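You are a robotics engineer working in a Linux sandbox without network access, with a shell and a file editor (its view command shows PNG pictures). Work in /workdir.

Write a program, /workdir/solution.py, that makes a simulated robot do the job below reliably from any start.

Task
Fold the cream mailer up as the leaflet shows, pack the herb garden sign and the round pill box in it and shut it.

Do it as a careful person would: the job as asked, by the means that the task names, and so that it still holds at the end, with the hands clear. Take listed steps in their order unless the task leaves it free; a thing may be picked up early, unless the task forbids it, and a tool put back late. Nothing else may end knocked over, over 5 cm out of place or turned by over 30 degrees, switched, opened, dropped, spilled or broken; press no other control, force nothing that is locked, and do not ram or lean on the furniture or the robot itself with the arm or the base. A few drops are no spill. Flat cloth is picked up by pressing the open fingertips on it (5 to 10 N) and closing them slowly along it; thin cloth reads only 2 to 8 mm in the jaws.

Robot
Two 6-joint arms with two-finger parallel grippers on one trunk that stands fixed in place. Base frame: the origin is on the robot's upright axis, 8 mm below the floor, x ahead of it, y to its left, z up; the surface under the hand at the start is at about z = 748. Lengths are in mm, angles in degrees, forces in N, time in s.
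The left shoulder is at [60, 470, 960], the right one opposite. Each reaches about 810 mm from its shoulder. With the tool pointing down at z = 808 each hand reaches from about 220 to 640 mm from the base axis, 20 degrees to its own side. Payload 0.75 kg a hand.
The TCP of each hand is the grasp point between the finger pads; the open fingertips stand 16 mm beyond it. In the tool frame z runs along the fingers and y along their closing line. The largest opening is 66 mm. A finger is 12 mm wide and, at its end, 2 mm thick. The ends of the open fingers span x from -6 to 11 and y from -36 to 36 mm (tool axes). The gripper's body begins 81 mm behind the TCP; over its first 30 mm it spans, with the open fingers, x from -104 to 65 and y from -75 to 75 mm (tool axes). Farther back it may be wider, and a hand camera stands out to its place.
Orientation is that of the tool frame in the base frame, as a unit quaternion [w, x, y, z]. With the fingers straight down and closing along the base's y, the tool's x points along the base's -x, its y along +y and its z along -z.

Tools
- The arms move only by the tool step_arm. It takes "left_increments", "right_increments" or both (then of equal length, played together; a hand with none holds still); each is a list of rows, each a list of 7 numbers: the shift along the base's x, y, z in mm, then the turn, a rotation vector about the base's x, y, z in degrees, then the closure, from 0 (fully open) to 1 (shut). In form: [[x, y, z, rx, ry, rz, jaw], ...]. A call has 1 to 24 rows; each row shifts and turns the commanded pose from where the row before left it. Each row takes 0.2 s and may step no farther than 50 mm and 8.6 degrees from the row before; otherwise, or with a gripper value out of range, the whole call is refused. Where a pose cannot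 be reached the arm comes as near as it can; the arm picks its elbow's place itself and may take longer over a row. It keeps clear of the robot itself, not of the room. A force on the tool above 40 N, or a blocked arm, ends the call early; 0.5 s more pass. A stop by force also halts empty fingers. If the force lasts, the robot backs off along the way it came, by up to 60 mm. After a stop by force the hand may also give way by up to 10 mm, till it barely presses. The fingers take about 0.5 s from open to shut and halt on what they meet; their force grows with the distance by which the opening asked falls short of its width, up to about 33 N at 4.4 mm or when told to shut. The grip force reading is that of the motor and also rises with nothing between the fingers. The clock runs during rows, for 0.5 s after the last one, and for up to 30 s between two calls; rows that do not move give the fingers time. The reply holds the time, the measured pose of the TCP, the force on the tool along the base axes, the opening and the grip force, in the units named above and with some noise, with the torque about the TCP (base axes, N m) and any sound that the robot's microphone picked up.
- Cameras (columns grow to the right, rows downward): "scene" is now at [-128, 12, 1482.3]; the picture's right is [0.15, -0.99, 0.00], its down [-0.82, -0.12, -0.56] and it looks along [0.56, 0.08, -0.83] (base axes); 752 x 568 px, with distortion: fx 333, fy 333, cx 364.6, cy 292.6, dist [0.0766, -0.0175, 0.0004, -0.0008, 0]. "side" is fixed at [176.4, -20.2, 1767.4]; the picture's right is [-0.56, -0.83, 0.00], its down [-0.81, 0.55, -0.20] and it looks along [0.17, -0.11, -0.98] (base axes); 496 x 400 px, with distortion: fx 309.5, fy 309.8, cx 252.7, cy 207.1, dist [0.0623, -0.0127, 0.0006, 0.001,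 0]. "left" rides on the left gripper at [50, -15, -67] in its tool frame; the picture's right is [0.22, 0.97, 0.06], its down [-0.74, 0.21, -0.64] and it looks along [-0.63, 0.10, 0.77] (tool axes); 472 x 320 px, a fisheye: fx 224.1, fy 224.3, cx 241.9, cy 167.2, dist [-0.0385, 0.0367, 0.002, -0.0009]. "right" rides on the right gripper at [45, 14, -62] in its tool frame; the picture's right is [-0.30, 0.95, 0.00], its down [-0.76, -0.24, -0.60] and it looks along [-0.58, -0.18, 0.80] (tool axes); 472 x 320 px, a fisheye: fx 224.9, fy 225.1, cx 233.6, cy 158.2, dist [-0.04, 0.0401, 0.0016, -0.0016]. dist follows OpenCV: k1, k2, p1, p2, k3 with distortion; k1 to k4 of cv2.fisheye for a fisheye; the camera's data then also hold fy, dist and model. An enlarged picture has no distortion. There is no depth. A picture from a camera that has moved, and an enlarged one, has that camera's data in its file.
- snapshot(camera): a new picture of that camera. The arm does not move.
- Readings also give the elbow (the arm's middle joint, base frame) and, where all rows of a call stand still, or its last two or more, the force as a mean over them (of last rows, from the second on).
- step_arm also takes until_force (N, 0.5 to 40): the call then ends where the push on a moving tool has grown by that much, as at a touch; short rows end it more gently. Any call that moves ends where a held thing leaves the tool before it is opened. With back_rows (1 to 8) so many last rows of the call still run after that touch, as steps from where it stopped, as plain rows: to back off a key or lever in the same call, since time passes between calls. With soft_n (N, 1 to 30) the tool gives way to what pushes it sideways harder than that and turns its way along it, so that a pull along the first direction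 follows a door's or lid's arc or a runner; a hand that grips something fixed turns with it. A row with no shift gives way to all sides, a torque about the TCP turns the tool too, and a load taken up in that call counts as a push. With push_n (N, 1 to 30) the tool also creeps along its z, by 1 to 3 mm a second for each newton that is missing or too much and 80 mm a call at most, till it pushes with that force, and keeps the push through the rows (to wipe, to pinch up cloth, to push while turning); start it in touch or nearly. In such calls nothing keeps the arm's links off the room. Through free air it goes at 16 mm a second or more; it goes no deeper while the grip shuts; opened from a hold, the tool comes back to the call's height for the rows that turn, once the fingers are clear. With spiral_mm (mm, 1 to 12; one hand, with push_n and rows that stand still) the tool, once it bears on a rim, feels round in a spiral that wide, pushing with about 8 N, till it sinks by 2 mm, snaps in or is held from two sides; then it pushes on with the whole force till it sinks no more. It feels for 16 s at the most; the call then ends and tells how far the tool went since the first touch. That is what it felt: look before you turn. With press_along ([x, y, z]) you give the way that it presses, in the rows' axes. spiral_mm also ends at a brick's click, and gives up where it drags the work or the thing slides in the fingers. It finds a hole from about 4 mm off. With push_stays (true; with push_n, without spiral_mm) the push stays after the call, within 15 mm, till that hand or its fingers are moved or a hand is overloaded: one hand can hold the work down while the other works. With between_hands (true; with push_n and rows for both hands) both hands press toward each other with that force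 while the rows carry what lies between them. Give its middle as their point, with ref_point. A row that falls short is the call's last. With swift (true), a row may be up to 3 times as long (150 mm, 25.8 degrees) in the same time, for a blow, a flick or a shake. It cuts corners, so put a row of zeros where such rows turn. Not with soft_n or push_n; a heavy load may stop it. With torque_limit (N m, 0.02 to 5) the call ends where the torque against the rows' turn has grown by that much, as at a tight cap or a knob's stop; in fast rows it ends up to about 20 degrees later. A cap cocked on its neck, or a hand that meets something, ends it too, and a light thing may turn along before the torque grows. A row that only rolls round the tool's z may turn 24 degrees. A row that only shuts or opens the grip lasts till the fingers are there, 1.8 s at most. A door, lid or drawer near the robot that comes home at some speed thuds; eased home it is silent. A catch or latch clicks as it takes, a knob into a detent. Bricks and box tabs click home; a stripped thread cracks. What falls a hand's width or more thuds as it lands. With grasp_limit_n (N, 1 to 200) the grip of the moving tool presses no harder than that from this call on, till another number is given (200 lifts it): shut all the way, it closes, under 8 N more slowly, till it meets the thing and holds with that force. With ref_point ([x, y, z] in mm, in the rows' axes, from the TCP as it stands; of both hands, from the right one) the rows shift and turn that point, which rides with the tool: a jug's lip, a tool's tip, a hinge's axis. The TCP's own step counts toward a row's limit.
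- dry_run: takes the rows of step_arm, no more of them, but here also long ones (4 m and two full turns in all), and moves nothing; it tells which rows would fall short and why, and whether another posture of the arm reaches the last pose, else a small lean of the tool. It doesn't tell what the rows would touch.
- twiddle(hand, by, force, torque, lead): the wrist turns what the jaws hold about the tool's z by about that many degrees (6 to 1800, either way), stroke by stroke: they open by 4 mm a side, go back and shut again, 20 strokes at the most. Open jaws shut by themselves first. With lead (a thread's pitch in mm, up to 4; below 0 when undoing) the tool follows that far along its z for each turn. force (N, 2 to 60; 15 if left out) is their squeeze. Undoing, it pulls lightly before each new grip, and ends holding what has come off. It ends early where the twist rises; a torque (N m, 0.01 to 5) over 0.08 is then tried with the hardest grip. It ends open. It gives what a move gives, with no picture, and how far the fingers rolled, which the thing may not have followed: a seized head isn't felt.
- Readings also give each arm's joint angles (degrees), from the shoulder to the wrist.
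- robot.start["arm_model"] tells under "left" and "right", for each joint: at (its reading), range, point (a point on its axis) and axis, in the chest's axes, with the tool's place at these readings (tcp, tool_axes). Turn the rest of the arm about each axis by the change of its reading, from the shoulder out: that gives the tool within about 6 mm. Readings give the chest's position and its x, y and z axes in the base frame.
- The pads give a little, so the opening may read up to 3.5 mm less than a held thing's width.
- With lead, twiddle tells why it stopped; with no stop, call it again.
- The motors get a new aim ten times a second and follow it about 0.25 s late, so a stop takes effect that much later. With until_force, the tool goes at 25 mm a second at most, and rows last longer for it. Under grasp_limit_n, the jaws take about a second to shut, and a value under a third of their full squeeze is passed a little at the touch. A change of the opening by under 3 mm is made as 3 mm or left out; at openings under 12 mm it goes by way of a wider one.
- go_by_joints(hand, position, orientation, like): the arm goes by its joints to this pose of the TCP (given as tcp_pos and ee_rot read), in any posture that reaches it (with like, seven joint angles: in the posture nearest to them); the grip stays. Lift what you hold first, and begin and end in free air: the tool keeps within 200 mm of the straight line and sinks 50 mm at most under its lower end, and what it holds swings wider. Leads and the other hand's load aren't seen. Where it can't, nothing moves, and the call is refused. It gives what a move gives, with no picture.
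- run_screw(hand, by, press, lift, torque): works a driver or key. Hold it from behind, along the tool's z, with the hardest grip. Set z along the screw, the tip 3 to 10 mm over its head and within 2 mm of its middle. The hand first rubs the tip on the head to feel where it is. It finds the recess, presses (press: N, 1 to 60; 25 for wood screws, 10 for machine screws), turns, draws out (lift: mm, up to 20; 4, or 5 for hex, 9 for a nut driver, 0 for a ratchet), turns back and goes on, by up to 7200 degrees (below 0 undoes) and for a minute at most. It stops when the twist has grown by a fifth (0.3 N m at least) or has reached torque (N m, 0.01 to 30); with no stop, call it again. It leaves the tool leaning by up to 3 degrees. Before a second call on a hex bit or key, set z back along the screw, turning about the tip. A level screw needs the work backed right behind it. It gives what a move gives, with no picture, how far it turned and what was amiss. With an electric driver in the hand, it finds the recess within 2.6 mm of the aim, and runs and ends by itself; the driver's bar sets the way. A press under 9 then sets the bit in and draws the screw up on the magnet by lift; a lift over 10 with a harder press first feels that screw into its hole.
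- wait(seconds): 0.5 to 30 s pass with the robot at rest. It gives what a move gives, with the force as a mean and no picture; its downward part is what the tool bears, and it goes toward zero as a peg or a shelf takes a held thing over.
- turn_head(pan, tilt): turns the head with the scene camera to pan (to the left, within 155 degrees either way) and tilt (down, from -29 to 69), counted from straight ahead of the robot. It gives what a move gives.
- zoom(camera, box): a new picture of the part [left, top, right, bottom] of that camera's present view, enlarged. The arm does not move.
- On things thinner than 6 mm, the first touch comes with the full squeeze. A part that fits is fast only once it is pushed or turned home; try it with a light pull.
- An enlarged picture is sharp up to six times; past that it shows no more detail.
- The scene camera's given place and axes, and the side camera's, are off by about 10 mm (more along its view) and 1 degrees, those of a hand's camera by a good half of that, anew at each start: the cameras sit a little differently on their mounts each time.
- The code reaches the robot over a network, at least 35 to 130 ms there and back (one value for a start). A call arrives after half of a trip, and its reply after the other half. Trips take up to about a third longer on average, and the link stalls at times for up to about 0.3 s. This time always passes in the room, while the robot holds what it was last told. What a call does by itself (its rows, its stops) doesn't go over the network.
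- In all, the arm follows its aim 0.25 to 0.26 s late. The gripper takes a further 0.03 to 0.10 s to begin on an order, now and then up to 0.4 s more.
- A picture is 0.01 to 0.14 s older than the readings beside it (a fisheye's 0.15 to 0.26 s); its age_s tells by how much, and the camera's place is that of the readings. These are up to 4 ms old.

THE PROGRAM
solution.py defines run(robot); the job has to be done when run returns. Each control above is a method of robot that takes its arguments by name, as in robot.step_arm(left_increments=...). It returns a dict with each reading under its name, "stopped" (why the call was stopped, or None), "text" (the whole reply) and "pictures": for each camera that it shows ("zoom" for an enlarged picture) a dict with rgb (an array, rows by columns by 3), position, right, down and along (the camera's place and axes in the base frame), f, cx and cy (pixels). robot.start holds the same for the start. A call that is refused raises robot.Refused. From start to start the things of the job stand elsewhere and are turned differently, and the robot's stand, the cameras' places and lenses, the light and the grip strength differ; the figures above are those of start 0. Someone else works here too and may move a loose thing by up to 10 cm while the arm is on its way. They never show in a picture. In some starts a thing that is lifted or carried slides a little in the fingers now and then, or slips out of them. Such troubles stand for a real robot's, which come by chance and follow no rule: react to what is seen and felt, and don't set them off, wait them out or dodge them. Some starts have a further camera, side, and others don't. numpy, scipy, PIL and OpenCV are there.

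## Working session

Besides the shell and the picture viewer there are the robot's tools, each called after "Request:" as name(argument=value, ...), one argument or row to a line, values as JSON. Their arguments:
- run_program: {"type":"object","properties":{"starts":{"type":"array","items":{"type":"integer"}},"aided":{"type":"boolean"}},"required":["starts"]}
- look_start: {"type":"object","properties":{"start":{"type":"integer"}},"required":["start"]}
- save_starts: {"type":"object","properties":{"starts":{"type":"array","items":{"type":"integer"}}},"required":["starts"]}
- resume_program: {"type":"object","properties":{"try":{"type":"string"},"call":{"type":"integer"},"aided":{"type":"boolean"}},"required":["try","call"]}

Start 0 reads:
t: 0.0
left_tcp_pos: [344.9, 75.5, 996.4]
left_ee_rot: [-0.007, 0.002, 1.0, 0.01]
left_contact_force: [0.1, -1.2, -0.2]
left_wrist_torque: [0.03, 0.02, -0.06]
left_grip_width: 66.1
left_grasp_force: 0.2
left_joint angles: [54.2, 27.5, 0.0, 62.9, 0.0, 90.9, 53.9]
left_elbow: [172.0, 314.9, 1199.0]
right_tcp_pos: [369.9, -309.4, 1039.3]
right_ee_rot: [-0.009, -0.002, 1.0, -0.005]
right_contact_force: [0.4, -0.3, -1.0]
right_wrist_torque: [0.0, -0.03, -0.01]
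right_grip_width: 66.1
right_grasp_force: 0.2
right_joint angles: [27.4, -1.1, 0.0, 95.3, 0.0, 87.0, 27.1]
right_elbow: [107.9, -445.0, 1261.1]
chest position: [-0.1, -0.2, 959.9]
chest axes: [[1.0, 0.0, 0.0], [0.0, 1.0, 0.0], [0.0, 0.0, 1.0]]
head pan, tilt: [8.6, 55.7]
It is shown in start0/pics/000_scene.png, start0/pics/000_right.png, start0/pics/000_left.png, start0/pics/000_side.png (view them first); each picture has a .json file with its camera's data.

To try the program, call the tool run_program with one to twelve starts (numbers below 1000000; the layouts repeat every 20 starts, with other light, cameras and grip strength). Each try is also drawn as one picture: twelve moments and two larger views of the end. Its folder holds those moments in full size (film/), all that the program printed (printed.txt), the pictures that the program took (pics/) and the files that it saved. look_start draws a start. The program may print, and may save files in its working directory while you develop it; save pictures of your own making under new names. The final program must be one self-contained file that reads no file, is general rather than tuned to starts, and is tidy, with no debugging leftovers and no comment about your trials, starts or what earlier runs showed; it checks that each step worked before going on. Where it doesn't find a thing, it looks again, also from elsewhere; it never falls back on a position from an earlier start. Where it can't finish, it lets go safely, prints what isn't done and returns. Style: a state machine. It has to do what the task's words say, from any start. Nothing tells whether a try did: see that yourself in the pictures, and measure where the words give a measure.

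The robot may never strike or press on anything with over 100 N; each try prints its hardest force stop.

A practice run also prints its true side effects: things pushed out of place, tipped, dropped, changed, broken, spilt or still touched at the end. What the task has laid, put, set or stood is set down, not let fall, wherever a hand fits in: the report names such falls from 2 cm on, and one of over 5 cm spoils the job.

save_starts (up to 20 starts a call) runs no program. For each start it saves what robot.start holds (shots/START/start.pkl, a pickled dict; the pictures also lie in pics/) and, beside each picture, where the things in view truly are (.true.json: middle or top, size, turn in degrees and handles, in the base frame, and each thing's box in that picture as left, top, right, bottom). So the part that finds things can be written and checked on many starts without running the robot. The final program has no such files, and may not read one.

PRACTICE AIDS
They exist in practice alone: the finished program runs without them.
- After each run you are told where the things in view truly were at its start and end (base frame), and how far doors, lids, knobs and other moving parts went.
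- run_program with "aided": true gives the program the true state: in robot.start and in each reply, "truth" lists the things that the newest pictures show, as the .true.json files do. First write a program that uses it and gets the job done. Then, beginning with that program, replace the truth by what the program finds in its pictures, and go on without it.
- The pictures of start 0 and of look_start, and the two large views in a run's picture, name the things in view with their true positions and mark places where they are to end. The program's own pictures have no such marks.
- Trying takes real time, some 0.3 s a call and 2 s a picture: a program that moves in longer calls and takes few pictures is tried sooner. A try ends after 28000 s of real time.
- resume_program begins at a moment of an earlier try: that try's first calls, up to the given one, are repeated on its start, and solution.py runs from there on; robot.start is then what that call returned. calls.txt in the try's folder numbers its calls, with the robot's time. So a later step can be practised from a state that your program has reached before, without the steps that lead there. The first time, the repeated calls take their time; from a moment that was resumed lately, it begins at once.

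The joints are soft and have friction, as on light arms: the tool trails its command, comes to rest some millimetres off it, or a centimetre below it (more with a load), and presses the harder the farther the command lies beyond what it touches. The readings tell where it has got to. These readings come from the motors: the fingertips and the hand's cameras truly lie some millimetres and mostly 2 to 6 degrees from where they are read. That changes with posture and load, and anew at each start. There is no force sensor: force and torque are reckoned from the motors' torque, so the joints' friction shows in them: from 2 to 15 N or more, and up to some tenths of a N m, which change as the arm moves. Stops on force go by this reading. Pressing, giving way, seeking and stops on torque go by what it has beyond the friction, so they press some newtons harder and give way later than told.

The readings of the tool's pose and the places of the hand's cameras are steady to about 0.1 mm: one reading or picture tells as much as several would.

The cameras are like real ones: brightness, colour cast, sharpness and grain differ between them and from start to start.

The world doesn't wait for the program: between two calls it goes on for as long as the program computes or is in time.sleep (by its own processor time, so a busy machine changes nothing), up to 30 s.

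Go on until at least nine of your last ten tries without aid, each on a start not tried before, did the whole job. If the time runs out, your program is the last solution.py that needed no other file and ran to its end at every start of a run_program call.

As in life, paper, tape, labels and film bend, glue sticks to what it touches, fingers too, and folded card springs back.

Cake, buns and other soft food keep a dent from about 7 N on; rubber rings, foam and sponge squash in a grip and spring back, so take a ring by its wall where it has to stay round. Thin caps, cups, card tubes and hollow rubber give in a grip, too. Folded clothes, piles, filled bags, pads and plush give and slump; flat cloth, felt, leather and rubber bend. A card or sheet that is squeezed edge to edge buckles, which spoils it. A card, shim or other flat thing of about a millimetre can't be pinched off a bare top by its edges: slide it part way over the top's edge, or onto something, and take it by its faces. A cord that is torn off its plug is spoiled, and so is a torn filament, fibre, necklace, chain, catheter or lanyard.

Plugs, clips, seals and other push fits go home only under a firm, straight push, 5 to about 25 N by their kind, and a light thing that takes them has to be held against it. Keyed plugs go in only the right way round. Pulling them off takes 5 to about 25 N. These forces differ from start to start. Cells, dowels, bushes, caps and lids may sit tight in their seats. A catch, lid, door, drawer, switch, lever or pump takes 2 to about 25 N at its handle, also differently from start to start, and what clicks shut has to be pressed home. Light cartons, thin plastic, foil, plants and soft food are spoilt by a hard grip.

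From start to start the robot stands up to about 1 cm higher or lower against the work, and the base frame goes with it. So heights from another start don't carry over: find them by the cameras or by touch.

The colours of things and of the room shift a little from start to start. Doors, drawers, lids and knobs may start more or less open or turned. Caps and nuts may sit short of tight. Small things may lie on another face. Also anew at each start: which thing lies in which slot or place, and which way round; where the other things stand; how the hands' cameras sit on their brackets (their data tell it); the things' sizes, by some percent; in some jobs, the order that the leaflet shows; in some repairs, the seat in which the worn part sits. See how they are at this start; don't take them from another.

```bash
cd /workdir; ls -laR . | head -50; cat start0/pics/*.json; nproc; free -g; python3 -c "import cv2, scipy, numpy; print(cv2.__version__, scipy.__version__, numpy.__version__)"
```

```text
.:
total 16
drwxr-xr-x  4 agent agent 4096 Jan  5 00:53 .
drwxr-xr-x 22 root  root  4096 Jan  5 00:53 ..
drwxr-xr-x  2 agent agent 4096 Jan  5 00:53 pics
drwxr-xr-x  3 agent agent 4096 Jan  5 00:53 start0

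./pics:
total 8
drwxr-xr-x 2 agent agent 4096 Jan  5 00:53 .
drwxr-xr-x 4 agent agent 4096 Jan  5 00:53 ..

./start0:
total 12
drwxr-xr-x 3 agent agent 4096 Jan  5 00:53 .
drwxr-xr-x 4 agent agent 4096 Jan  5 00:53 ..
drwxr-xr-x 2 agent agent 4096 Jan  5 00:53 pics

./start0/pics:
total 1336
drwxr-xr-x 2 agent agent   4096 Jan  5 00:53 .
drwxr-xr-x 3 agent agent   4096 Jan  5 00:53 ..
-rw-r--r-- 1 agent agent    269 Jan  1  1970 000_left.json
-rw-r--r-- 1 agent agent 228429 Jan  1  1970 000_left.png
-rw-r--r-- 1 agent agent    270 Jan  1  1970 000_right.json
-rw-r--r-- 1 agent agent 213297 Jan  1  1970 000_right.png
-rw-r--r-- 1 agent agent    274 Jan  1  1970 000_scene.json
-rw-r--r-- 1 agent agent 594822 Jan  1  1970 000_scene.png
-rw-r--r-- 1 agent agent    274 Jan  1  1970 000_side.json
-rw-r--r-- 1 agent agent 296235 Jan  1  1970 000_side.png
{"position": [295.5, 57.9, 1063.2], "right": [-0.2201, 0.9749, -0.0347], "down": [0.75, 0.1919, 0.633], "along": [0.6238, 0.1133, -0.7734], "f": 224.1, "cx": 241.9, "cy": 167.2, "fy": 224.3, "dist": [-0.0385, 0.0367, 0.002, -0.0009], "model": "fisheye", "age_s": 0.243}{"position": [326.0, -295.9, 1101.9], "right": [0.2993, 0.954, -0.0128], "down": [0.7714, -0.2341, 0.5917], "along": [0.5616, -0.187, -0.806], "f": 224.9, "cx": 233.6, "cy": 158.2, "fy": 225.1, "dist": [-0.04, 0.0401, 0.0016, -0.0016], "model": "fisheye", "age_s": 0.22}{"position": [-128.0, 12.0, 1482.3], "right": [0.1504, -0.9886, 0.0], "down": [-0.8166, -0.1242, -0.5637], "along": [0.5573, 0.0848, -0.826], "f": 333.0, "cx": 364.6, "cy": 292.6, "fy": 333.0, "dist": [0.0766, -0.0175, 0.0004, -0.0008, 0], "model": "radial", "age_s": 0.094}{"position": [176.4, -20.2, 1767.4], "right": [-0.5579, -0.8299, 0.0], "down": [-0.8132, 0.5467, -0.1994], "along": [0.1655, -0.1112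, -0.9799], "f": 309.5, "cx": 252.7, "cy": 207.1, "fy": 309.8, "dist": [0.0623, -0.0127, 0.0006, 0.001, 0], "model": "radial", "age_s": 0.096}2
               total        used        free      shared  buff/cache   available
Mem:               3           0           3           0           0           3
Swap:              0           0           0
4.12.0 1.16.1 2.3.5
```

View /workdir/start0/pics/000_scene.png

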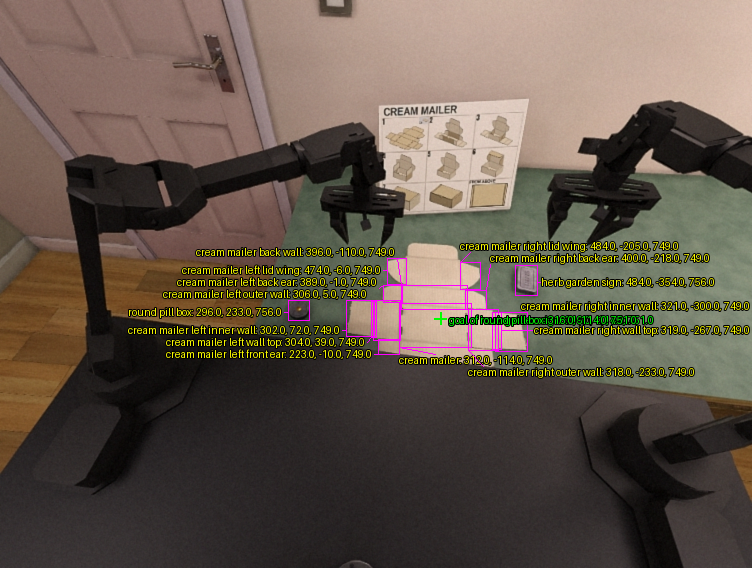

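View /workdir/start0/pics/000_right.png

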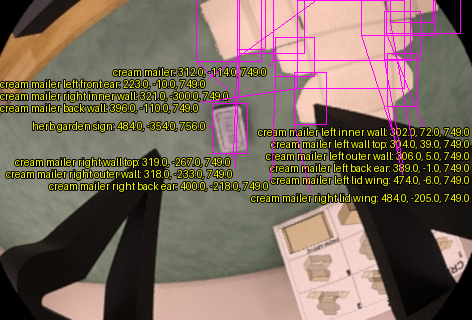

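View /workdir/start0/pics/000_left.png

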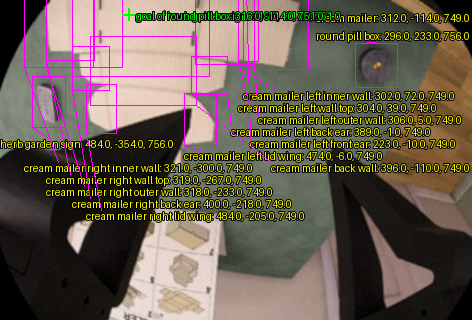

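View /workdir/start0/pics/000_side.png

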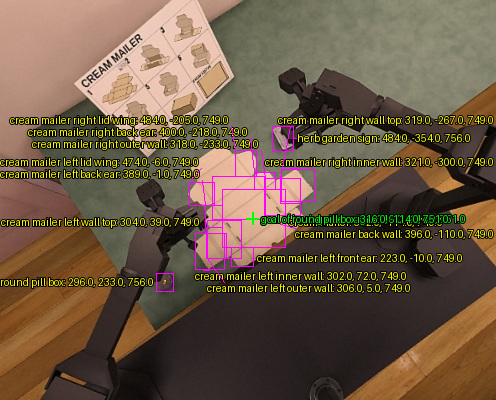

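Request:
save_starts(
  starts=[0,1,2,3,4,5,6,7,8,9,10,11,12,13,14,15,16,17,18,19],
)

```text
shots/0: start.pkl, pics/000_scene.true.json, pics/000_right.true.json, pics/000_left.true.json, pics/000_side.true.json
shots/1: start.pkl, pics/000_scene.true.json, pics/000_right.true.json, pics/000_left.true.json, pics/000_side.true.json
shots/2: start.pkl, pics/000_scene.true.json, pics/000_right.true.json, pics/000_left.true.json, pics/000_side.true.json
shots/3: start.pkl, pics/000_scene.true.json, pics/000_right.true.json, pics/000_left.true.json, pics/000_side.true.json
shots/4: start.pkl, pics/000_scene.true.json, pics/000_right.true.json, pics/000_left.true.json, pics/000_side.true.json
shots/5: start.pkl, pics/000_scene.true.json, pics/000_right.true.json, pics/000_left.true.json, pics/000_side.true.json
shots/6: start.pkl, pics/000_scene.true.json, pics/000_right.true.json, pics/000_left.true.json, pics/000_side.true.json
shots/7: start.pkl, pics/000_scene.true.json, pics/000_right.true.json, pics/000_left.true.json, pics/000_side.true.json
shots/8: start.pkl, pics/000_scene.true.json, pics/000_right.true.json, pics/000_left.true.json, pics/000_side.true.json
shots/9: start.pkl, pics/000_scene.true.json, pics/000_right.true.json, pics/000_left.true.json, pics/000_side.true.json
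shots/10: start.pkl, pics/000_scene.true.json, pics/000_right.true.json, pics/000_left.true.json, pics/000_side.true.json
shots/11: start.pkl, pics/000_scene.true.json, pics/000_right.true.json, pics/000_left.true.json, pics/000_side.true.json
shots/12: start.pkl, pics/000_scene.true.json, pics/000_right.true.json, pics/000_left.true.json, pics/000_side.true.json
shots/13: start.pkl, pics/000_scene.true.json, pics/000_right.true.json, pics/000_left.true.json, pics/000_side.true.json
shots/14: start.pkl, pics/000_scene.true.json, pics/000_right.true.json, pics/000_left.true.json, pics/000_side.true.json
shots/15: start.pkl, pics/000_scene.true.json, pics/000_right.true.json, pics/000_left.true.json, pics/000_side.true.json
shots/16: start.pkl, pics/000_scene.true.json, pics/000_right.true.json, pics/000_left.true.json, pics/000_side.true.json
shots/17: start.pkl, pics/000_scene.true.json, pics/000_right.true.json, pics/000_left.true.json, pics/000_side.true.json
shots/18: start.pkl, pics/000_scene.true.json, pics/000_right.true.json, pics/000_left.true.json, pics/000_side.true.json
shots/19: start.pkl, pics/000_scene.true.json, pics/000_right.true.json, pics/000_left.true.json, pics/000_side.true.json
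```

```bash
cd /workdir; cat > solution.py <<'E'
import numpy as np
from PIL import Image
def run(robot):
    s=robot.start
    print({k:v for k,v in s.items() if k not in('pictures',)})
    r=robot.step_arm(left_increments=[[0,40,0,0,0,0,0]]*5)
    print(r['text'])
    for i,b in enumerate([[370,90,540,220],[375,110,450,165],[425,110,500,165],[460,105,535,160],[375,145,450,200],[420,140,495,195],[460,140,535,195],[375,170,450,225],[420,170,495,225],[455,165,530,220],[330,225,550,385],[500,255,555,300],[275,290,325,330]]):
        r=robot.zoom(camera='scene',box=b)
        print(r['text'], {k:v for k,v in r['pictures']['zoom'].items() if k!='rgb'}, r['pictures']['zoom']['rgb'].shape)
E
```

```text
(no output)
```

Request:
run_program(
  starts=[0],
  aided=true,
)

```text
start 0: the program ran to its end; ended at 3 s after 14 calls; force stops 0; side effects: none; picture: runs/002_start0/film.png
truly, at the start (base frame, mm): cream mailer middle [312.0, -114.0, 749.0], turned -87.0 degrees; herb garden sign middle [484.0, -354.0, 756.0], turned -8.0 degrees; cream mailer inside top [316.0, -114.0, 751.0], turned -87.0 degrees; round pill box middle [296.0, 233.0, 756.0], turned -1.0 degrees; cream mailer left inner wall middle [302.0, 72.0, 749.0], turned to 0.0 degrees (shut 90.0, open 0.0); cream mailer left wall top middle [304.0, 39.0, 749.0], turned to 0.0 degrees (shut 90.0, open 0.0); cream mailer left outer wall middle [306.0, 5.0, 749.0], turned to -0.0 degrees (shut 90.0, open 0.0); cream mailer left back ear middle [389.0, -1.0, 749.0], turned to 0.0 degrees (shut 90.0, open 0.0); cream mailer left front ear middle [223.0, -10.0, 749.0], turned to -0.0 degrees (shut 90.0, open 0.0); cream mailer left lid wing middle [474.0, -6.0, 749.0], turned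 to 0.0 degrees (shut 90.0, open 0.0); cream mailer right inner wall middle [321.0, -300.0, 749.0], turned to 0.0 degrees (shut 90.0, open 0.0); cream mailer right wall top middle [319.0, -267.0, 749.0], turned to 0.0 degrees (shut 90.0, open 0.0); cream mailer right outer wall middle [318.0, -233.0, 749.0], turned to -0.0 degrees (shut 90.0, open 0.0); cream mailer right back ear middle [400.0, -218.0, 749.0], turned to 0.0 degrees (shut 90.0, open 0.0); cream mailer back wall middle [396.0, -110.0, 749.0], turned to -0.0 degrees (shut 90.0, open 0.0); cream mailer right lid wing middle [484.0, -205.0, 749.0], turned to 0.0 degrees (shut 90.0, open 0.0)
truly, at the end (base frame, mm): cream mailer middle [312.0, -114.0, 749.0], turned -87.0 degrees; herb garden sign middle [484.0, -354.0, 756.0], turned -8.0 degrees; cream mailer inside top [316.0, -114.0, 751.0], turned -87.0 degrees; round pill box middle [296.0, 233.0, 756.0], turned -1.0 degrees; cream mailer right inner wall middle [321.0, -300.0, 749.0], turned to 0.0 degrees (shut 90.0, open 0.0); cream mailer right wall top middle [319.0, -267.0, 749.0], turned to 0.0 degrees (shut 90.0, open 0.0); cream mailer right outer wall middle [318.0, -233.0, 749.0], turned to -0.0 degrees (shut 90.0, open 0.0); cream mailer right back ear middle [400.0, -218.0, 749.0], turned to 0.0 degrees (shut 90.0, open 0.0); cream mailer left inner wall middle [302.0, 72.0, 749.0], turned to 0.0 degrees (shut 90.0, open 0.0); cream mailer right lid wing middle [484.0, -205.0, 749.0], turned to 0.0 degrees (shut 90.0, open 0.0); cream mailer right front ear middle [234.0, -227.0, 749.0], turned to -0.0 degrees (shut 90.0, open 0.0); cream mailer left wall top middle [304.0, 39.0, 749.0], turned to 0.0 degrees (shut 90.0, open 0.0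); cream mailer back wall middle [396.0, -110.0, 749.0], turned to -0.0 degrees (shut 90.0, open 0.0); cream mailer left outer wall middle [306.0, 5.0, 749.0], turned to -0.0 degrees (shut 90.0, open 0.0); cream mailer left back ear middle [389.0, -1.0, 749.0], turned to 0.0 degrees (shut 90.0, open 0.0); cream mailer lid middle [479.0, -106.0, 749.0], turned to -0.0 degrees (shut 90.0, open 0.0)
truly, parts that move: cream mailer left inner wall turns from 90 (shut) to 0 (open) degrees: 0 at the start, 0 to 0 on the way, 0 at the end; cream mailer left wall top turns from 90 (shut) to 0 (open) degrees: 0 at the start, 0 to 0 on the way, 0 at the end; cream mailer left outer wall turns from 90 (shut) to 0 (open) degrees: -0 at the start, -0 to -0 on the way, -0 at the end; cream mailer left back ear turns from 90 (shut) to 0 (open) degrees: 0 at the start, 0 to 0 on the way, 0 at the end; cream mailer left front ear turns from 90 (shut) to 0 (open) degrees: -0 at the start, -0 to -0 on the way, -0 at the end; cream mailer left lid wing turns from 90 (shut) to 0 (open) degrees: 0 at the start, 0 to 0 on the way, 0 at the end; cream mailer right inner wall turns from 90 (shut) to 0 (open) degrees: 0 at the start, 0 to 0 on the way, 0 at the end; cream mailer right wall top turns from 90 (shut) to 0 (open) degrees: 0 at the start, 0 to 0 on the way, 0 at the end
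 -0.5637]), 'along': array([ 0.5573,  0.0848, -0.826 ]), 'f': 3373.1, 'cx': -104.9, 'cy': 1485.5, 'age_s': 0.104} (567, 752, 3)
10.18 times; it has an f, cx and cy of its own {'position': array([-128. ,   12.1, 1482.3]), 'right': array([ 0.1503, -0.9886,  0.    ]), 'down': array([-0.8166, -0.1242, -0.5637]), 'along': array([ 0.5573,  0.0848, -0.826 ]), 'f': 3391.2, 'cx': -555.9, 'cy': 1537.8, 'age_s': 0.1} (567, 752, 3)
10.29 times; it has an f, cx and cy of its own {'position': array([-128. ,   12.1, 1482.3]), 'right': array([ 0.1503, -0.9886,  0.    ]), 'down': array([-0.8166, -0.1242, -0.5637]), 'along': array([ 0.5573,  0.0848, -0.826 ]), 'f': 3427.8, 'cx': -964.3, 'cy': 1545.6, 'age_s': 0.097} (567, 752, 3)
10.10 times; it has an f, cx and cy of its own {'position': array([-128. ,   12.1, 1482.3]), 'right': array([ 0.1503, -0.9886,  0.    ]), 'down': array([-0.8166, -0.1242, -0.5637]), 'along': array([ 0.5573,  0.0848, -0.826 ]), 'f': 3362.4, 'cx': -104.5, 'cy': 1235.7, 'age_s': 0.084} (567, 752, 3)
10.17 times; it has an f, cx and cy of its own {'position': array([-128. ,   12.1, 1482.3]), 'right': array([ 0.1503, -0.9886,  0.    ]), 'down': array([-0.8166, -0.1242, -0.5637]), 'along': array([ 0.5573,  0.0848, -0.826 ]), 'f': 3387.5, 'cx': -557.6, 'cy': 1239.6, 'age_s': 0.08} (567, 752, 3)
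10.27 times; it has an f, cx and cy of its own {'position': array([-128. ,   12.1, 1482.3]), 'right': array([ 0.1503, -0.9886,  0.    ]), 'down': array([-0.8166, -0.1242, -0.5637]), 'along': array([ 0.5573,  0.0848, -0.826 ]), 'f': 3420.4, 'cx': -915.2, 'cy': 1295.1, 'age_s': 0.1} (567, 752, 3)
3.48 times; it has an f, cx and cy of its own {'position': array([-128. ,   12.1, 1482.3]), 'right': array([ 0.1503, -0.9886,  0.    ]), 'down': array([-0.8166, -0.1242, -0.5637]), 'along': array([ 0.5573,  0.0848, -0.826 ]), 'f': 1157.6, 'cx': 120.2, 'cy': 241.1, 'age_s': 0.097} (567, 752, 3)
12.76 times; it has an f, cx and cy of its own {'position': array([-128. ,   12.1, 1482.3]), 'right': array([ 0.1503, -0.9886,  0.    ]), 'down': array([-0.8166, -0.1242, -0.5637]), 'along': array([ 0.5573,  0.0848, -0.826 ]), 'f': 4247.8, 'cx': -1666.7, 'cy': 474.4, 'age_s': 0.104} (567, 752, 3)
14.22 times; it has an f, cx and cy of its own {'position': array([-128. ,   12.1, 1482.3]), 'right': array([ 0.1503, -0.9886,  0.    ]), 'down': array([-0.8166, -0.1242, -0.5637]), 'along': array([ 0.5573,  0.0848, -0.826 ]), 'f': 4735.6, 'cx': 1290.2, 'cy': 36.9, 'age_s': 0.1} (567, 752, 3)
```

```bash
cd /workdir; ls -R runs | head -60; head -c 9000 runs/002_start0/printed.txt; cat runs/002_start0/calls.txt
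```

```text
runs:
002_start0

runs/002_start0:
calls.txt
film
film.png
pics
printed.txt
solution.py

runs/002_start0/film:
00_0s.png
01_0s.png
02_0s.png
03_0s.png
04_0s.png
05_0s.png
06_3s.png
07_3s.png
08_3s.png
09_3s.png
10_3s.png
11_3s.png

runs/002_start0/pics:
000_left.json
000_left.png
000_right.json
000_right.png
000_scene.json
000_scene.png
000_side.json
000_side.png
002_zoom.json
002_zoom.png
003_zoom.json
003_zoom.png
004_zoom.json
004_zoom.png
005_zoom.json
005_zoom.png
006_zoom.json
006_zoom.png
007_zoom.json
007_zoom.png
008_zoom.json
008_zoom.png
009_zoom.json
009_zoom.png
010_zoom.json
010_zoom.png
011_zoom.json
011_zoom.png
012_zoom.json
012_zoom.png
013_zoom.json
013_zoom.png
014_zoom.json
014_zoom.png
{'stopped': None, 'text': 't: 0.0\nleft_tcp_pos: [344.9, 75.5, 996.4]\nleft_ee_rot: [-0.007, 0.002, 1.0, 0.01]\nleft_contact_force: [0.1, -1.2, -0.2]\nleft_wrist_torque: [0.03, 0.02, -0.06]\nleft_grip_width: 66.1\nleft_grasp_force: 0.2\nleft_joint angles: [54.2, 27.5, 0.0, 62.9, 0.0, 90.9, 53.9]\nleft_elbow: [172.0, 314.9, 1199.0]\nright_tcp_pos: [369.9, -309.4, 1039.3]\nright_ee_rot: [-0.009, -0.002, 1.0, -0.005]\nright_contact_force: [0.4, -0.3, -1.0]\nright_wrist_torque: [0.0, -0.03, -0.01]\nright_grip_width: 66.1\nright_grasp_force: 0.2\nright_joint angles: [27.4, -1.1, 0.0, 95.3, 0.0, 87.0, 27.1]\nright_elbow: [107.9, -445.0, 1261.1]\nchest position: [-0.1, -0.2, 959.9]\nchest axes: [[1.0, 0.0, 0.0], [0.0, 1.0, 0.0], [0.0, 0.0, 1.0]]\nhead pan, tilt: [8.6, 55.7]', 't': 0.0, 'left_tcp_pos': [344.9, 75.5, 996.4], 'left_ee_rot': [-0.007, 0.002, 1.0, 0.01], 'left_contact_force': [0.1, -1.2, -0.2], 'left_wrist_torque': [0.03, 0.02, -0.06], 'left_grip_width': 66.1, 'left_grasp_force': 0.2, 'left_joint angles': [54.2, 27.5, 0.0, 62.9, 0.0, 90.9, 53.9], 'left_elbow':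 [172.0, 314.9, 1199.0], 'right_tcp_pos': [369.9, -309.4, 1039.3], 'right_ee_rot': [-0.009, -0.002, 1.0, -0.005], 'right_contact_force': [0.4, -0.3, -1.0], 'right_wrist_torque': [0.0, -0.03, -0.01], 'right_grip_width': 66.1, 'right_grasp_force': 0.2, 'right_joint angles': [27.4, -1.1, 0.0, 95.3, 0.0, 87.0, 27.1], 'right_elbow': [107.9, -445.0, 1261.1], 'chest position': [-0.1, -0.2, 959.9], 'chest axes': [[1.0, 0.0, 0.0], [0.0, 1.0, 0.0], [0.0, 0.0, 1.0]], 'head pan, tilt': [8.6, 55.7], 'truth': [{'name': 'cream mailer', 'centre': [312.0, -114.0, 749.0], 'size': [176.0, 108.0, 3.0], 'yaw': -87.0, 'tilt': 0, 'foot_top_z': [748.0, 751.0]}, {'name': 'herb garden sign', 'centre': [484.0, -354.0, 756.0], 'size': [84.0, 48.0, 17.0], 'yaw': -8.0, 'tilt': 0, 'foot_top_z': [748.0, 765.0]}, {'name': 'cream mailer inside', 'top': [316.0, -114.0, 751.0], 'size': [132.0, 81.0], 'yaw': -87.0}, {'name': 'round pill box', 'centre': [296.0, 233.0, 756.0], 'size': [52.0, 52.0, 16.0], 'yaw': -1.0, 'tilt': 0, 'foot_top_z': [748.0, 764.0]}, {'name': 'cream mailer left inner wall', 'centre': [302.0, 72.0, 749.0], 'handles': [[301.0, 94.0, 749.0]], 'moves': 'turns', 'axis': [1.0, 0.05, 0.0], 'pivot': [304.0, 42.0, 749.0], 'now': 0.0, 'shut_open': [90.0, 0.0]}, {'name': 'cream mailer left wall top', 'centre': [304.0, 39.0, 749.0], 'moves': 'turns', 'axis': [1.0, 0.05, 0.0], 'pivot': [304.0, 35.0, 749.0], 'now': 0.0, 'shut_open': [90.0, 0.0]}, {'name': 'cream mailer left outer wall', 'centre': [306.0, 5.0, 749.0], 'moves': 'turns', 'axis': [1.0, 0.05, 0.0], 'pivot': [307.0, -26.0, 749.0], 'now': -0.0, 'shut_open': [90.0, 0.0]}, {'name': 'cream mailer left back ear', 'centre': [389.0, -1.0, 749.0], 'handles': [[384.0, 17.0, 749.0]], 'moves': 'turns', 'axis': [1.0, 0.05, 0.0], 'pivot': [393.0, -25.0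, 749.0], 'now': 0.0, 'shut_open': [90.0, 0.0]}, {'name': 'cream mailer left front ear', 'centre': [223.0, -10.0, 749.0], 'handles': [[226.0, 9.0, 749.0]], 'moves': 'turns', 'axis': [1.0, 0.05, 0.0], 'pivot': [222.0, -33.0, 749.0], 'now': -0.0, 'shut_open': [90.0, 0.0]}, {'name': 'cream mailer left lid wing', 'centre': [474.0, -6.0, 749.0], 'handles': [[484.0, 16.0, 749.0]], 'moves': 'turns', 'axis': [1.0, 0.05, 0.0], 'pivot': [473.0, -29.0, 749.0], 'now': 0.0, 'shut_open': [90.0, 0.0]}, {'name': 'cream mailer right inner wall', 'centre': [321.0, -300.0, 749.0], 'handles': [[322.0, -322.0, 749.0]], 'moves': 'turns', 'axis': [-1.0, -0.05, 0.0], 'pivot': [319.0, -270.0, 749.0], 'now': 0.0, 'shut_open': [90.0, 0.0]}, {'name': 'cream mailer right wall top', 'centre': [319.0, -267.0, 749.0], 'moves': 'turns', 'axis': [-1.0, -0.05, 0.0], 'pivot': [319.0, -263.0, 749.0], 'now': 0.0, 'shut_open': [90.0, 0.0]}, {'name': 'cream mailer right outer wall', 'centre': [318.0, -233.0, 749.0], 'moves': 'turns', 'axis': [-1.0, -0.05, 0.0], 'pivot': [316.0, -202.0, 749.0], 'now': -0.0, 'shut_open': [90.0, 0.0]}, {'name': 'cream mailer right back ear', 'centre': [400.0, -218.0, 749.0], 'handles': [[397.0, -237.0, 749.0]], 'moves': 'turns', 'axis': [-1.0, -0.05, 0.0], 'pivot': [401.0, -195.0, 749.0], 'now': 0.0, 'shut_open': [90.0, 0.0]}, {'name': 'cream mailer back wall', 'centre': [396.0, -110.0, 749.0], 'moves': 'turns', 'axis': [0.05, -1.0, 0.0], 'pivot': [366.0, -111.0, 749.0], 'now': -0.0, 'shut_open': [90.0, 0.0]}, {'name': 'cream mailer right lid wing', 'centre': [484.0, -205.0, 749.0], 'handles': [[496.0, -226.0, 749.0]], 'moves': 'turns', 'axis': [-1.0, -0.05, 0.0], 'pivot': [481.0, -183.0, 749.0], 'now': 0.0, 'shut_open': [90.0, 0.0]}], 'arm_model': {'left': {'at': [54.18, 27.52,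 0.0, 62.93, 0.0, 90.91, 53.88], 'range': [[-175.0, 175.0], [-104.0, 70.0], [0.0, 0.0], [2.0, 178.0], [-175.0, 175.0], [-105.0, 126.0], [-175.0, 175.0]], 'point': [[60.0, 470.0, -48.0], [60.0, 470.0, 0.0], [60.0, 470.0, 0.0], [172.0, 314.8, 238.5], [289.1, 152.6, 237.0], [347.6, 71.5, 236.2], [346.1, 73.5, 131.4]], 'axis': [[0.0, 0.0, -1.0], [0.8109, 0.5852, 0.0], [0.0, 0.0, 0.0], [0.8109, 0.5852, 0.0], [-0.5852, 0.8109, 0.0079], [0.8109, 0.5852, -0.0001], [0.014, -0.0193, 0.9997]], 'slides': [False, False, False, False, False, False, False], 'tcp': [344.9, 75.3, 36.5], 'tool_axes': [[-0.9999, 0.0043, 0.0133], [0.0046, 0.9998, 0.0192], [-0.0132, 0.0192, -0.9997]]}, 'right': {'at': [27.42, -1.1, 0.0, 95.26, -0.01, 87.05, 27.14], 'range': [[-175.0, 175.0], [-104.0, 70.0], [0.0, 0.0], [2.0, 178.0], [-175.0, 175.0], [-105.0, 126.0], [-175.0, 175.0]], 'point': [[60.0, -470.0, -48.1], [60.0, -470.0, 0.0], [60.0, -470.0, 0.0], [107.7, -445.2, 301.1], [284.8, -353.4, 286.6], [373.3, -307.4, 279.3], [371.4, -308.5, 174.6]], 'axis': [[0.0, 0.0, 1.0], [-0.4605, 0.8876, 0.0], [0.0, 0.0, 0.0], [-0.4605, 0.8876, 0.0], [0.8853, 0.4593, -0.0725], [-0.4606, 0.8876, -0.0003], [-0.0186, -0.0099, -0.9998]], 'slides': [False, False, False, False, False, False, False], 'tcp': [369.7, -309.4, 79.6], 'tool_axes': [[-0.9998, -0.004, 0.0178], [-0.0042, 0.9999, -0.0099], [-0.0178, -0.0099, -0.9998]]}}}
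t: 1.6
left_tcp_pos: [345.0, 272.3, 1000.3]
left_ee_rot: [-0.011, 0.0, 1.0, 0.005]
left_contact_force: [2.3, -1.1, 0.5]
left_wrist_torque: [0.0, -0.01, 0.04]
left_grip_width: 66.1
left_grasp_force: 0.0
left_joint angles: [34.6, -0.3, 0.0, 102.0, 0.2, 79.7, 34.5]
left_elbow: [107.9, 437.0, 1260.2]
right_tcp_pos: [369.8, -309.2, 1039.3]
right_ee_rot: [-0.01, -0.002, 1.0, -0.004]
right_contact_force: [1.1, 0.7, -1.6]
right_wrist_torque: [-0.07, 0.03, 0.0]
right_grip_width: 66.1
right_grasp_force: 0.0
right_joint angles: [27.4, -1.1, 0.0, 95.3, 0.1, 87.0, 27.1]
right_elbow: [107.9, -445.0, 1261.1]
left joints allow a turn about the tool's z of: [210.0, -140.0]
chest position: [-0.1, -0.2, 959.9]
chest axes: [[1.0, 0.0, 0.0], [0.0, 1.0, 0.0], [0.0, 0.0, 1.0]]
head pan, tilt: [8.6, 55.7]
4.48 times; it has an f, cx and cy of its own {'position': array([-128. ,   12.1, 1482.3]), 'right': array([ 0.1504, -0.9886,  0.    ]), 'down': array([-0.8166, -0.1242, -0.5637]), 'along': array([ 0.5573,  0.0848, -0.826 ]), 'f': 1490.9, 'cx': -20.8, 'cy': 885.6, 'age_s': 0.094} (567, 752, 3)
10.16 times; it has an f, cx and cy of its own {'position': array([-128. ,   12.1, 1482.3]), 'right': array([ 0.1504, -0.9886,  0.    ]), 'down': array([-0.8166, -0.1242, -0.5637]), 'along': array([ 0.5573,  0.0848, -0.826 ]), 'f': 3383.9, 'cx': -104.5, 'cy': 1832.0, 'age_s': 0.09} (567, 752, 3)
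10.22 times; it has an f, cx and cy of its own {'position': array([-128. ,   12.1, 1482.3]), 'right': array([ 0.1504, -0.9886,  0.    ]), 'down': array([-0.8166, -0.1242, -0.5637]), 'along': array([ 0.5573,  0.0848, -0.826 ]), 'f': 3402.1, 'cx': -604.4, 'cy': 1835.5, 'age_s': 0.077} (567, 752, 3)
10.31 times; it has an f, cx and cy of its own {'position': array([-128. ,   12.1, 1482.3]), 'right': array([ 0.1504, -0.9886,  0.    ]), 'down': array([-0.8166, -0.1242, -0.5637]), 'along': array([ 0.5573,  0.0848, -0.826 ]), 'f': 3431.6, 'cx': -959.6, 'cy': 1891.7, 'age_s': 0.074} (567, 752, 3)
10.13 times; it has an f, cx and cy of its own {'position': array([-128. ,   12.1, 1482.3]), 'right': array([ 0.1504, -0.9886,  0.    ]), 'down': array([-0.8166, -0.1242, -0.5637]), 'along': array([ 0.5573,  0.0848, -0.826 ]), 'f': 3373.1, 'cx': -104.9, 'cy': 1485.5, 'age_s': 0.104} (567, 752, 3)
10.18 times; it has an f, cx and cy of its own {'position': array([-128. ,   12.1, 1482.3]), 'right': array([ 0.1503, -0.9886,  0.    ]), 'down': array([-0.8166, -0.1242, -0.5637]), 'along': array([ 0.5573,  0.0848, -0.826 ]), 'f': 3391.2, 'cx': -555.9, 'cy': 1537.8, 'age_s': 0.1} (567, 752, 3)
10.29 times; it has an f, cx and cy of its own {'position': array([-128. ,   12.1, 1482.3]), 'right': array([ 0.1503, -0.9886,  0.    ]), 'down': array([-0.8166, -0.1242, -0.5637]), 'along': array([ 0.5573,  0.0848, -0.826 ]), 'f': 3427.8, 'cx': -964.3, 'cy': 1545.6, 'age_s': 0.097} (567, 752, 3)
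10.10 times; it has an f, cx and cy of its ow1 1.6 s step_arm
2 1.7 s zoom
3 1.8 s zoom
4 1.9 s zoom
5 2.1 s zoom
6 2.2 s zoom
7 2.3 s zoom
8 2.5 s zoom
9 2.6 s zoom
10 2.7 s zoom
11 2.8 s zoom
12 3.0 s zoom
13 3.1 s zoom
14 3.2 s zoom
```

View /workdir/runs/002_start0/film.png

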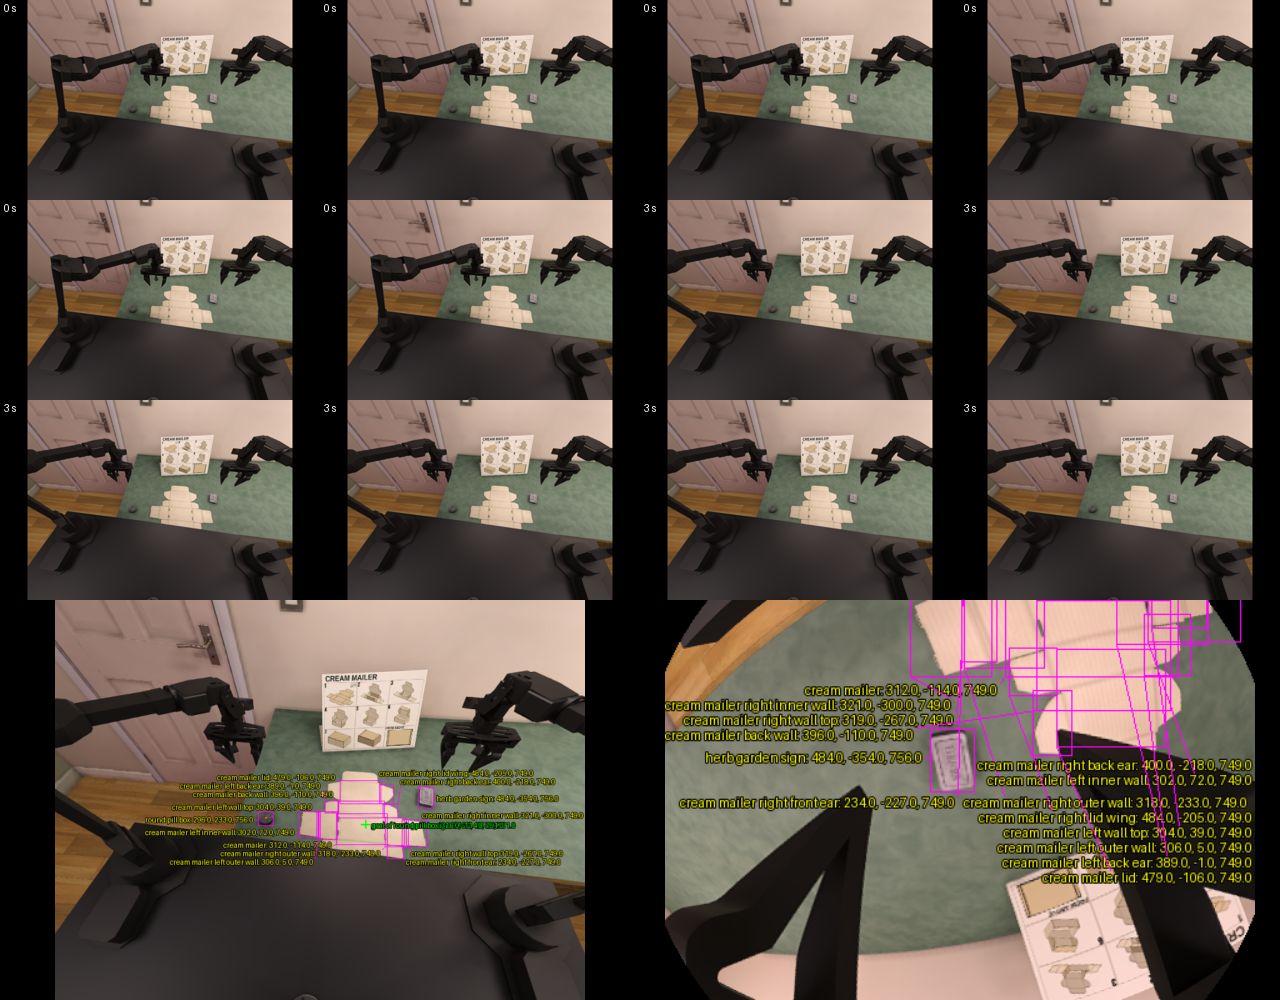

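View /workdir/runs/002_start0/pics/002_zoom.png

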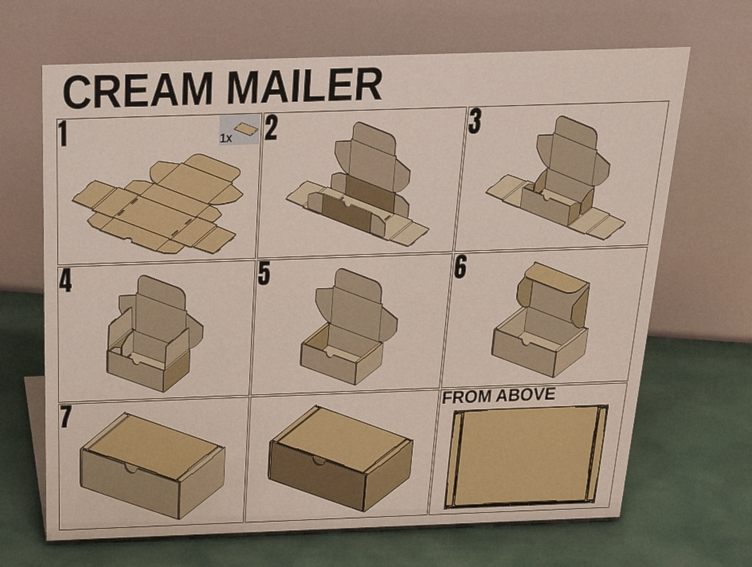

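```bash
cd /workdir; mkdir -p tools tmp; cat > tools/mont.py <<'E'
import sys, cv2, numpy as np
def mont(files, out, cols=3, w=500, label=True):
    ims=[]
    for f in files:
        im=cv2.imread(f) if isinstance(f,str) else f
        h=int(im.shape[0]*w/im.shape[1]); im=cv2.resize(im,(w,h),interpolation=cv2.INTER_AREA if w<im.shape[1] else cv2.INTER_CUBIC)
        if label and isinstance(f,str): cv2.putText(im,f.split('/')[-1][:-4],(4,14),0,0.5,(0,255,255),1)
        ims.append(im)
    H=max(i.shape[0] for i in ims)
    ims=[np.pad(i,((0,H-i.shape[0]),(0,0),(0,0))) for i in ims]
    while len(ims)%cols: ims.append(np.zeros_like(ims[0]))
    cv2.imwrite(out,np.vstack([np.hstack(ims[i:i+cols]) for i in range(0,len(ims),cols)]))
if __name__=='__main__':
    mont(sys.argv[4:],sys.argv[1],int(sys.argv[2]),int(sys.argv[3]))
E
python3 tools/mont.py tmp/m.png 3 620 runs/002_start0/pics/00[3-9]_zoom.png runs/002_start0/pics/01[01]_zoom.png; python3 tools/mont.py tmp/m2.png 2 752 runs/002_start0/pics/01[234]_zoom.png
```

```text
(no output)
```

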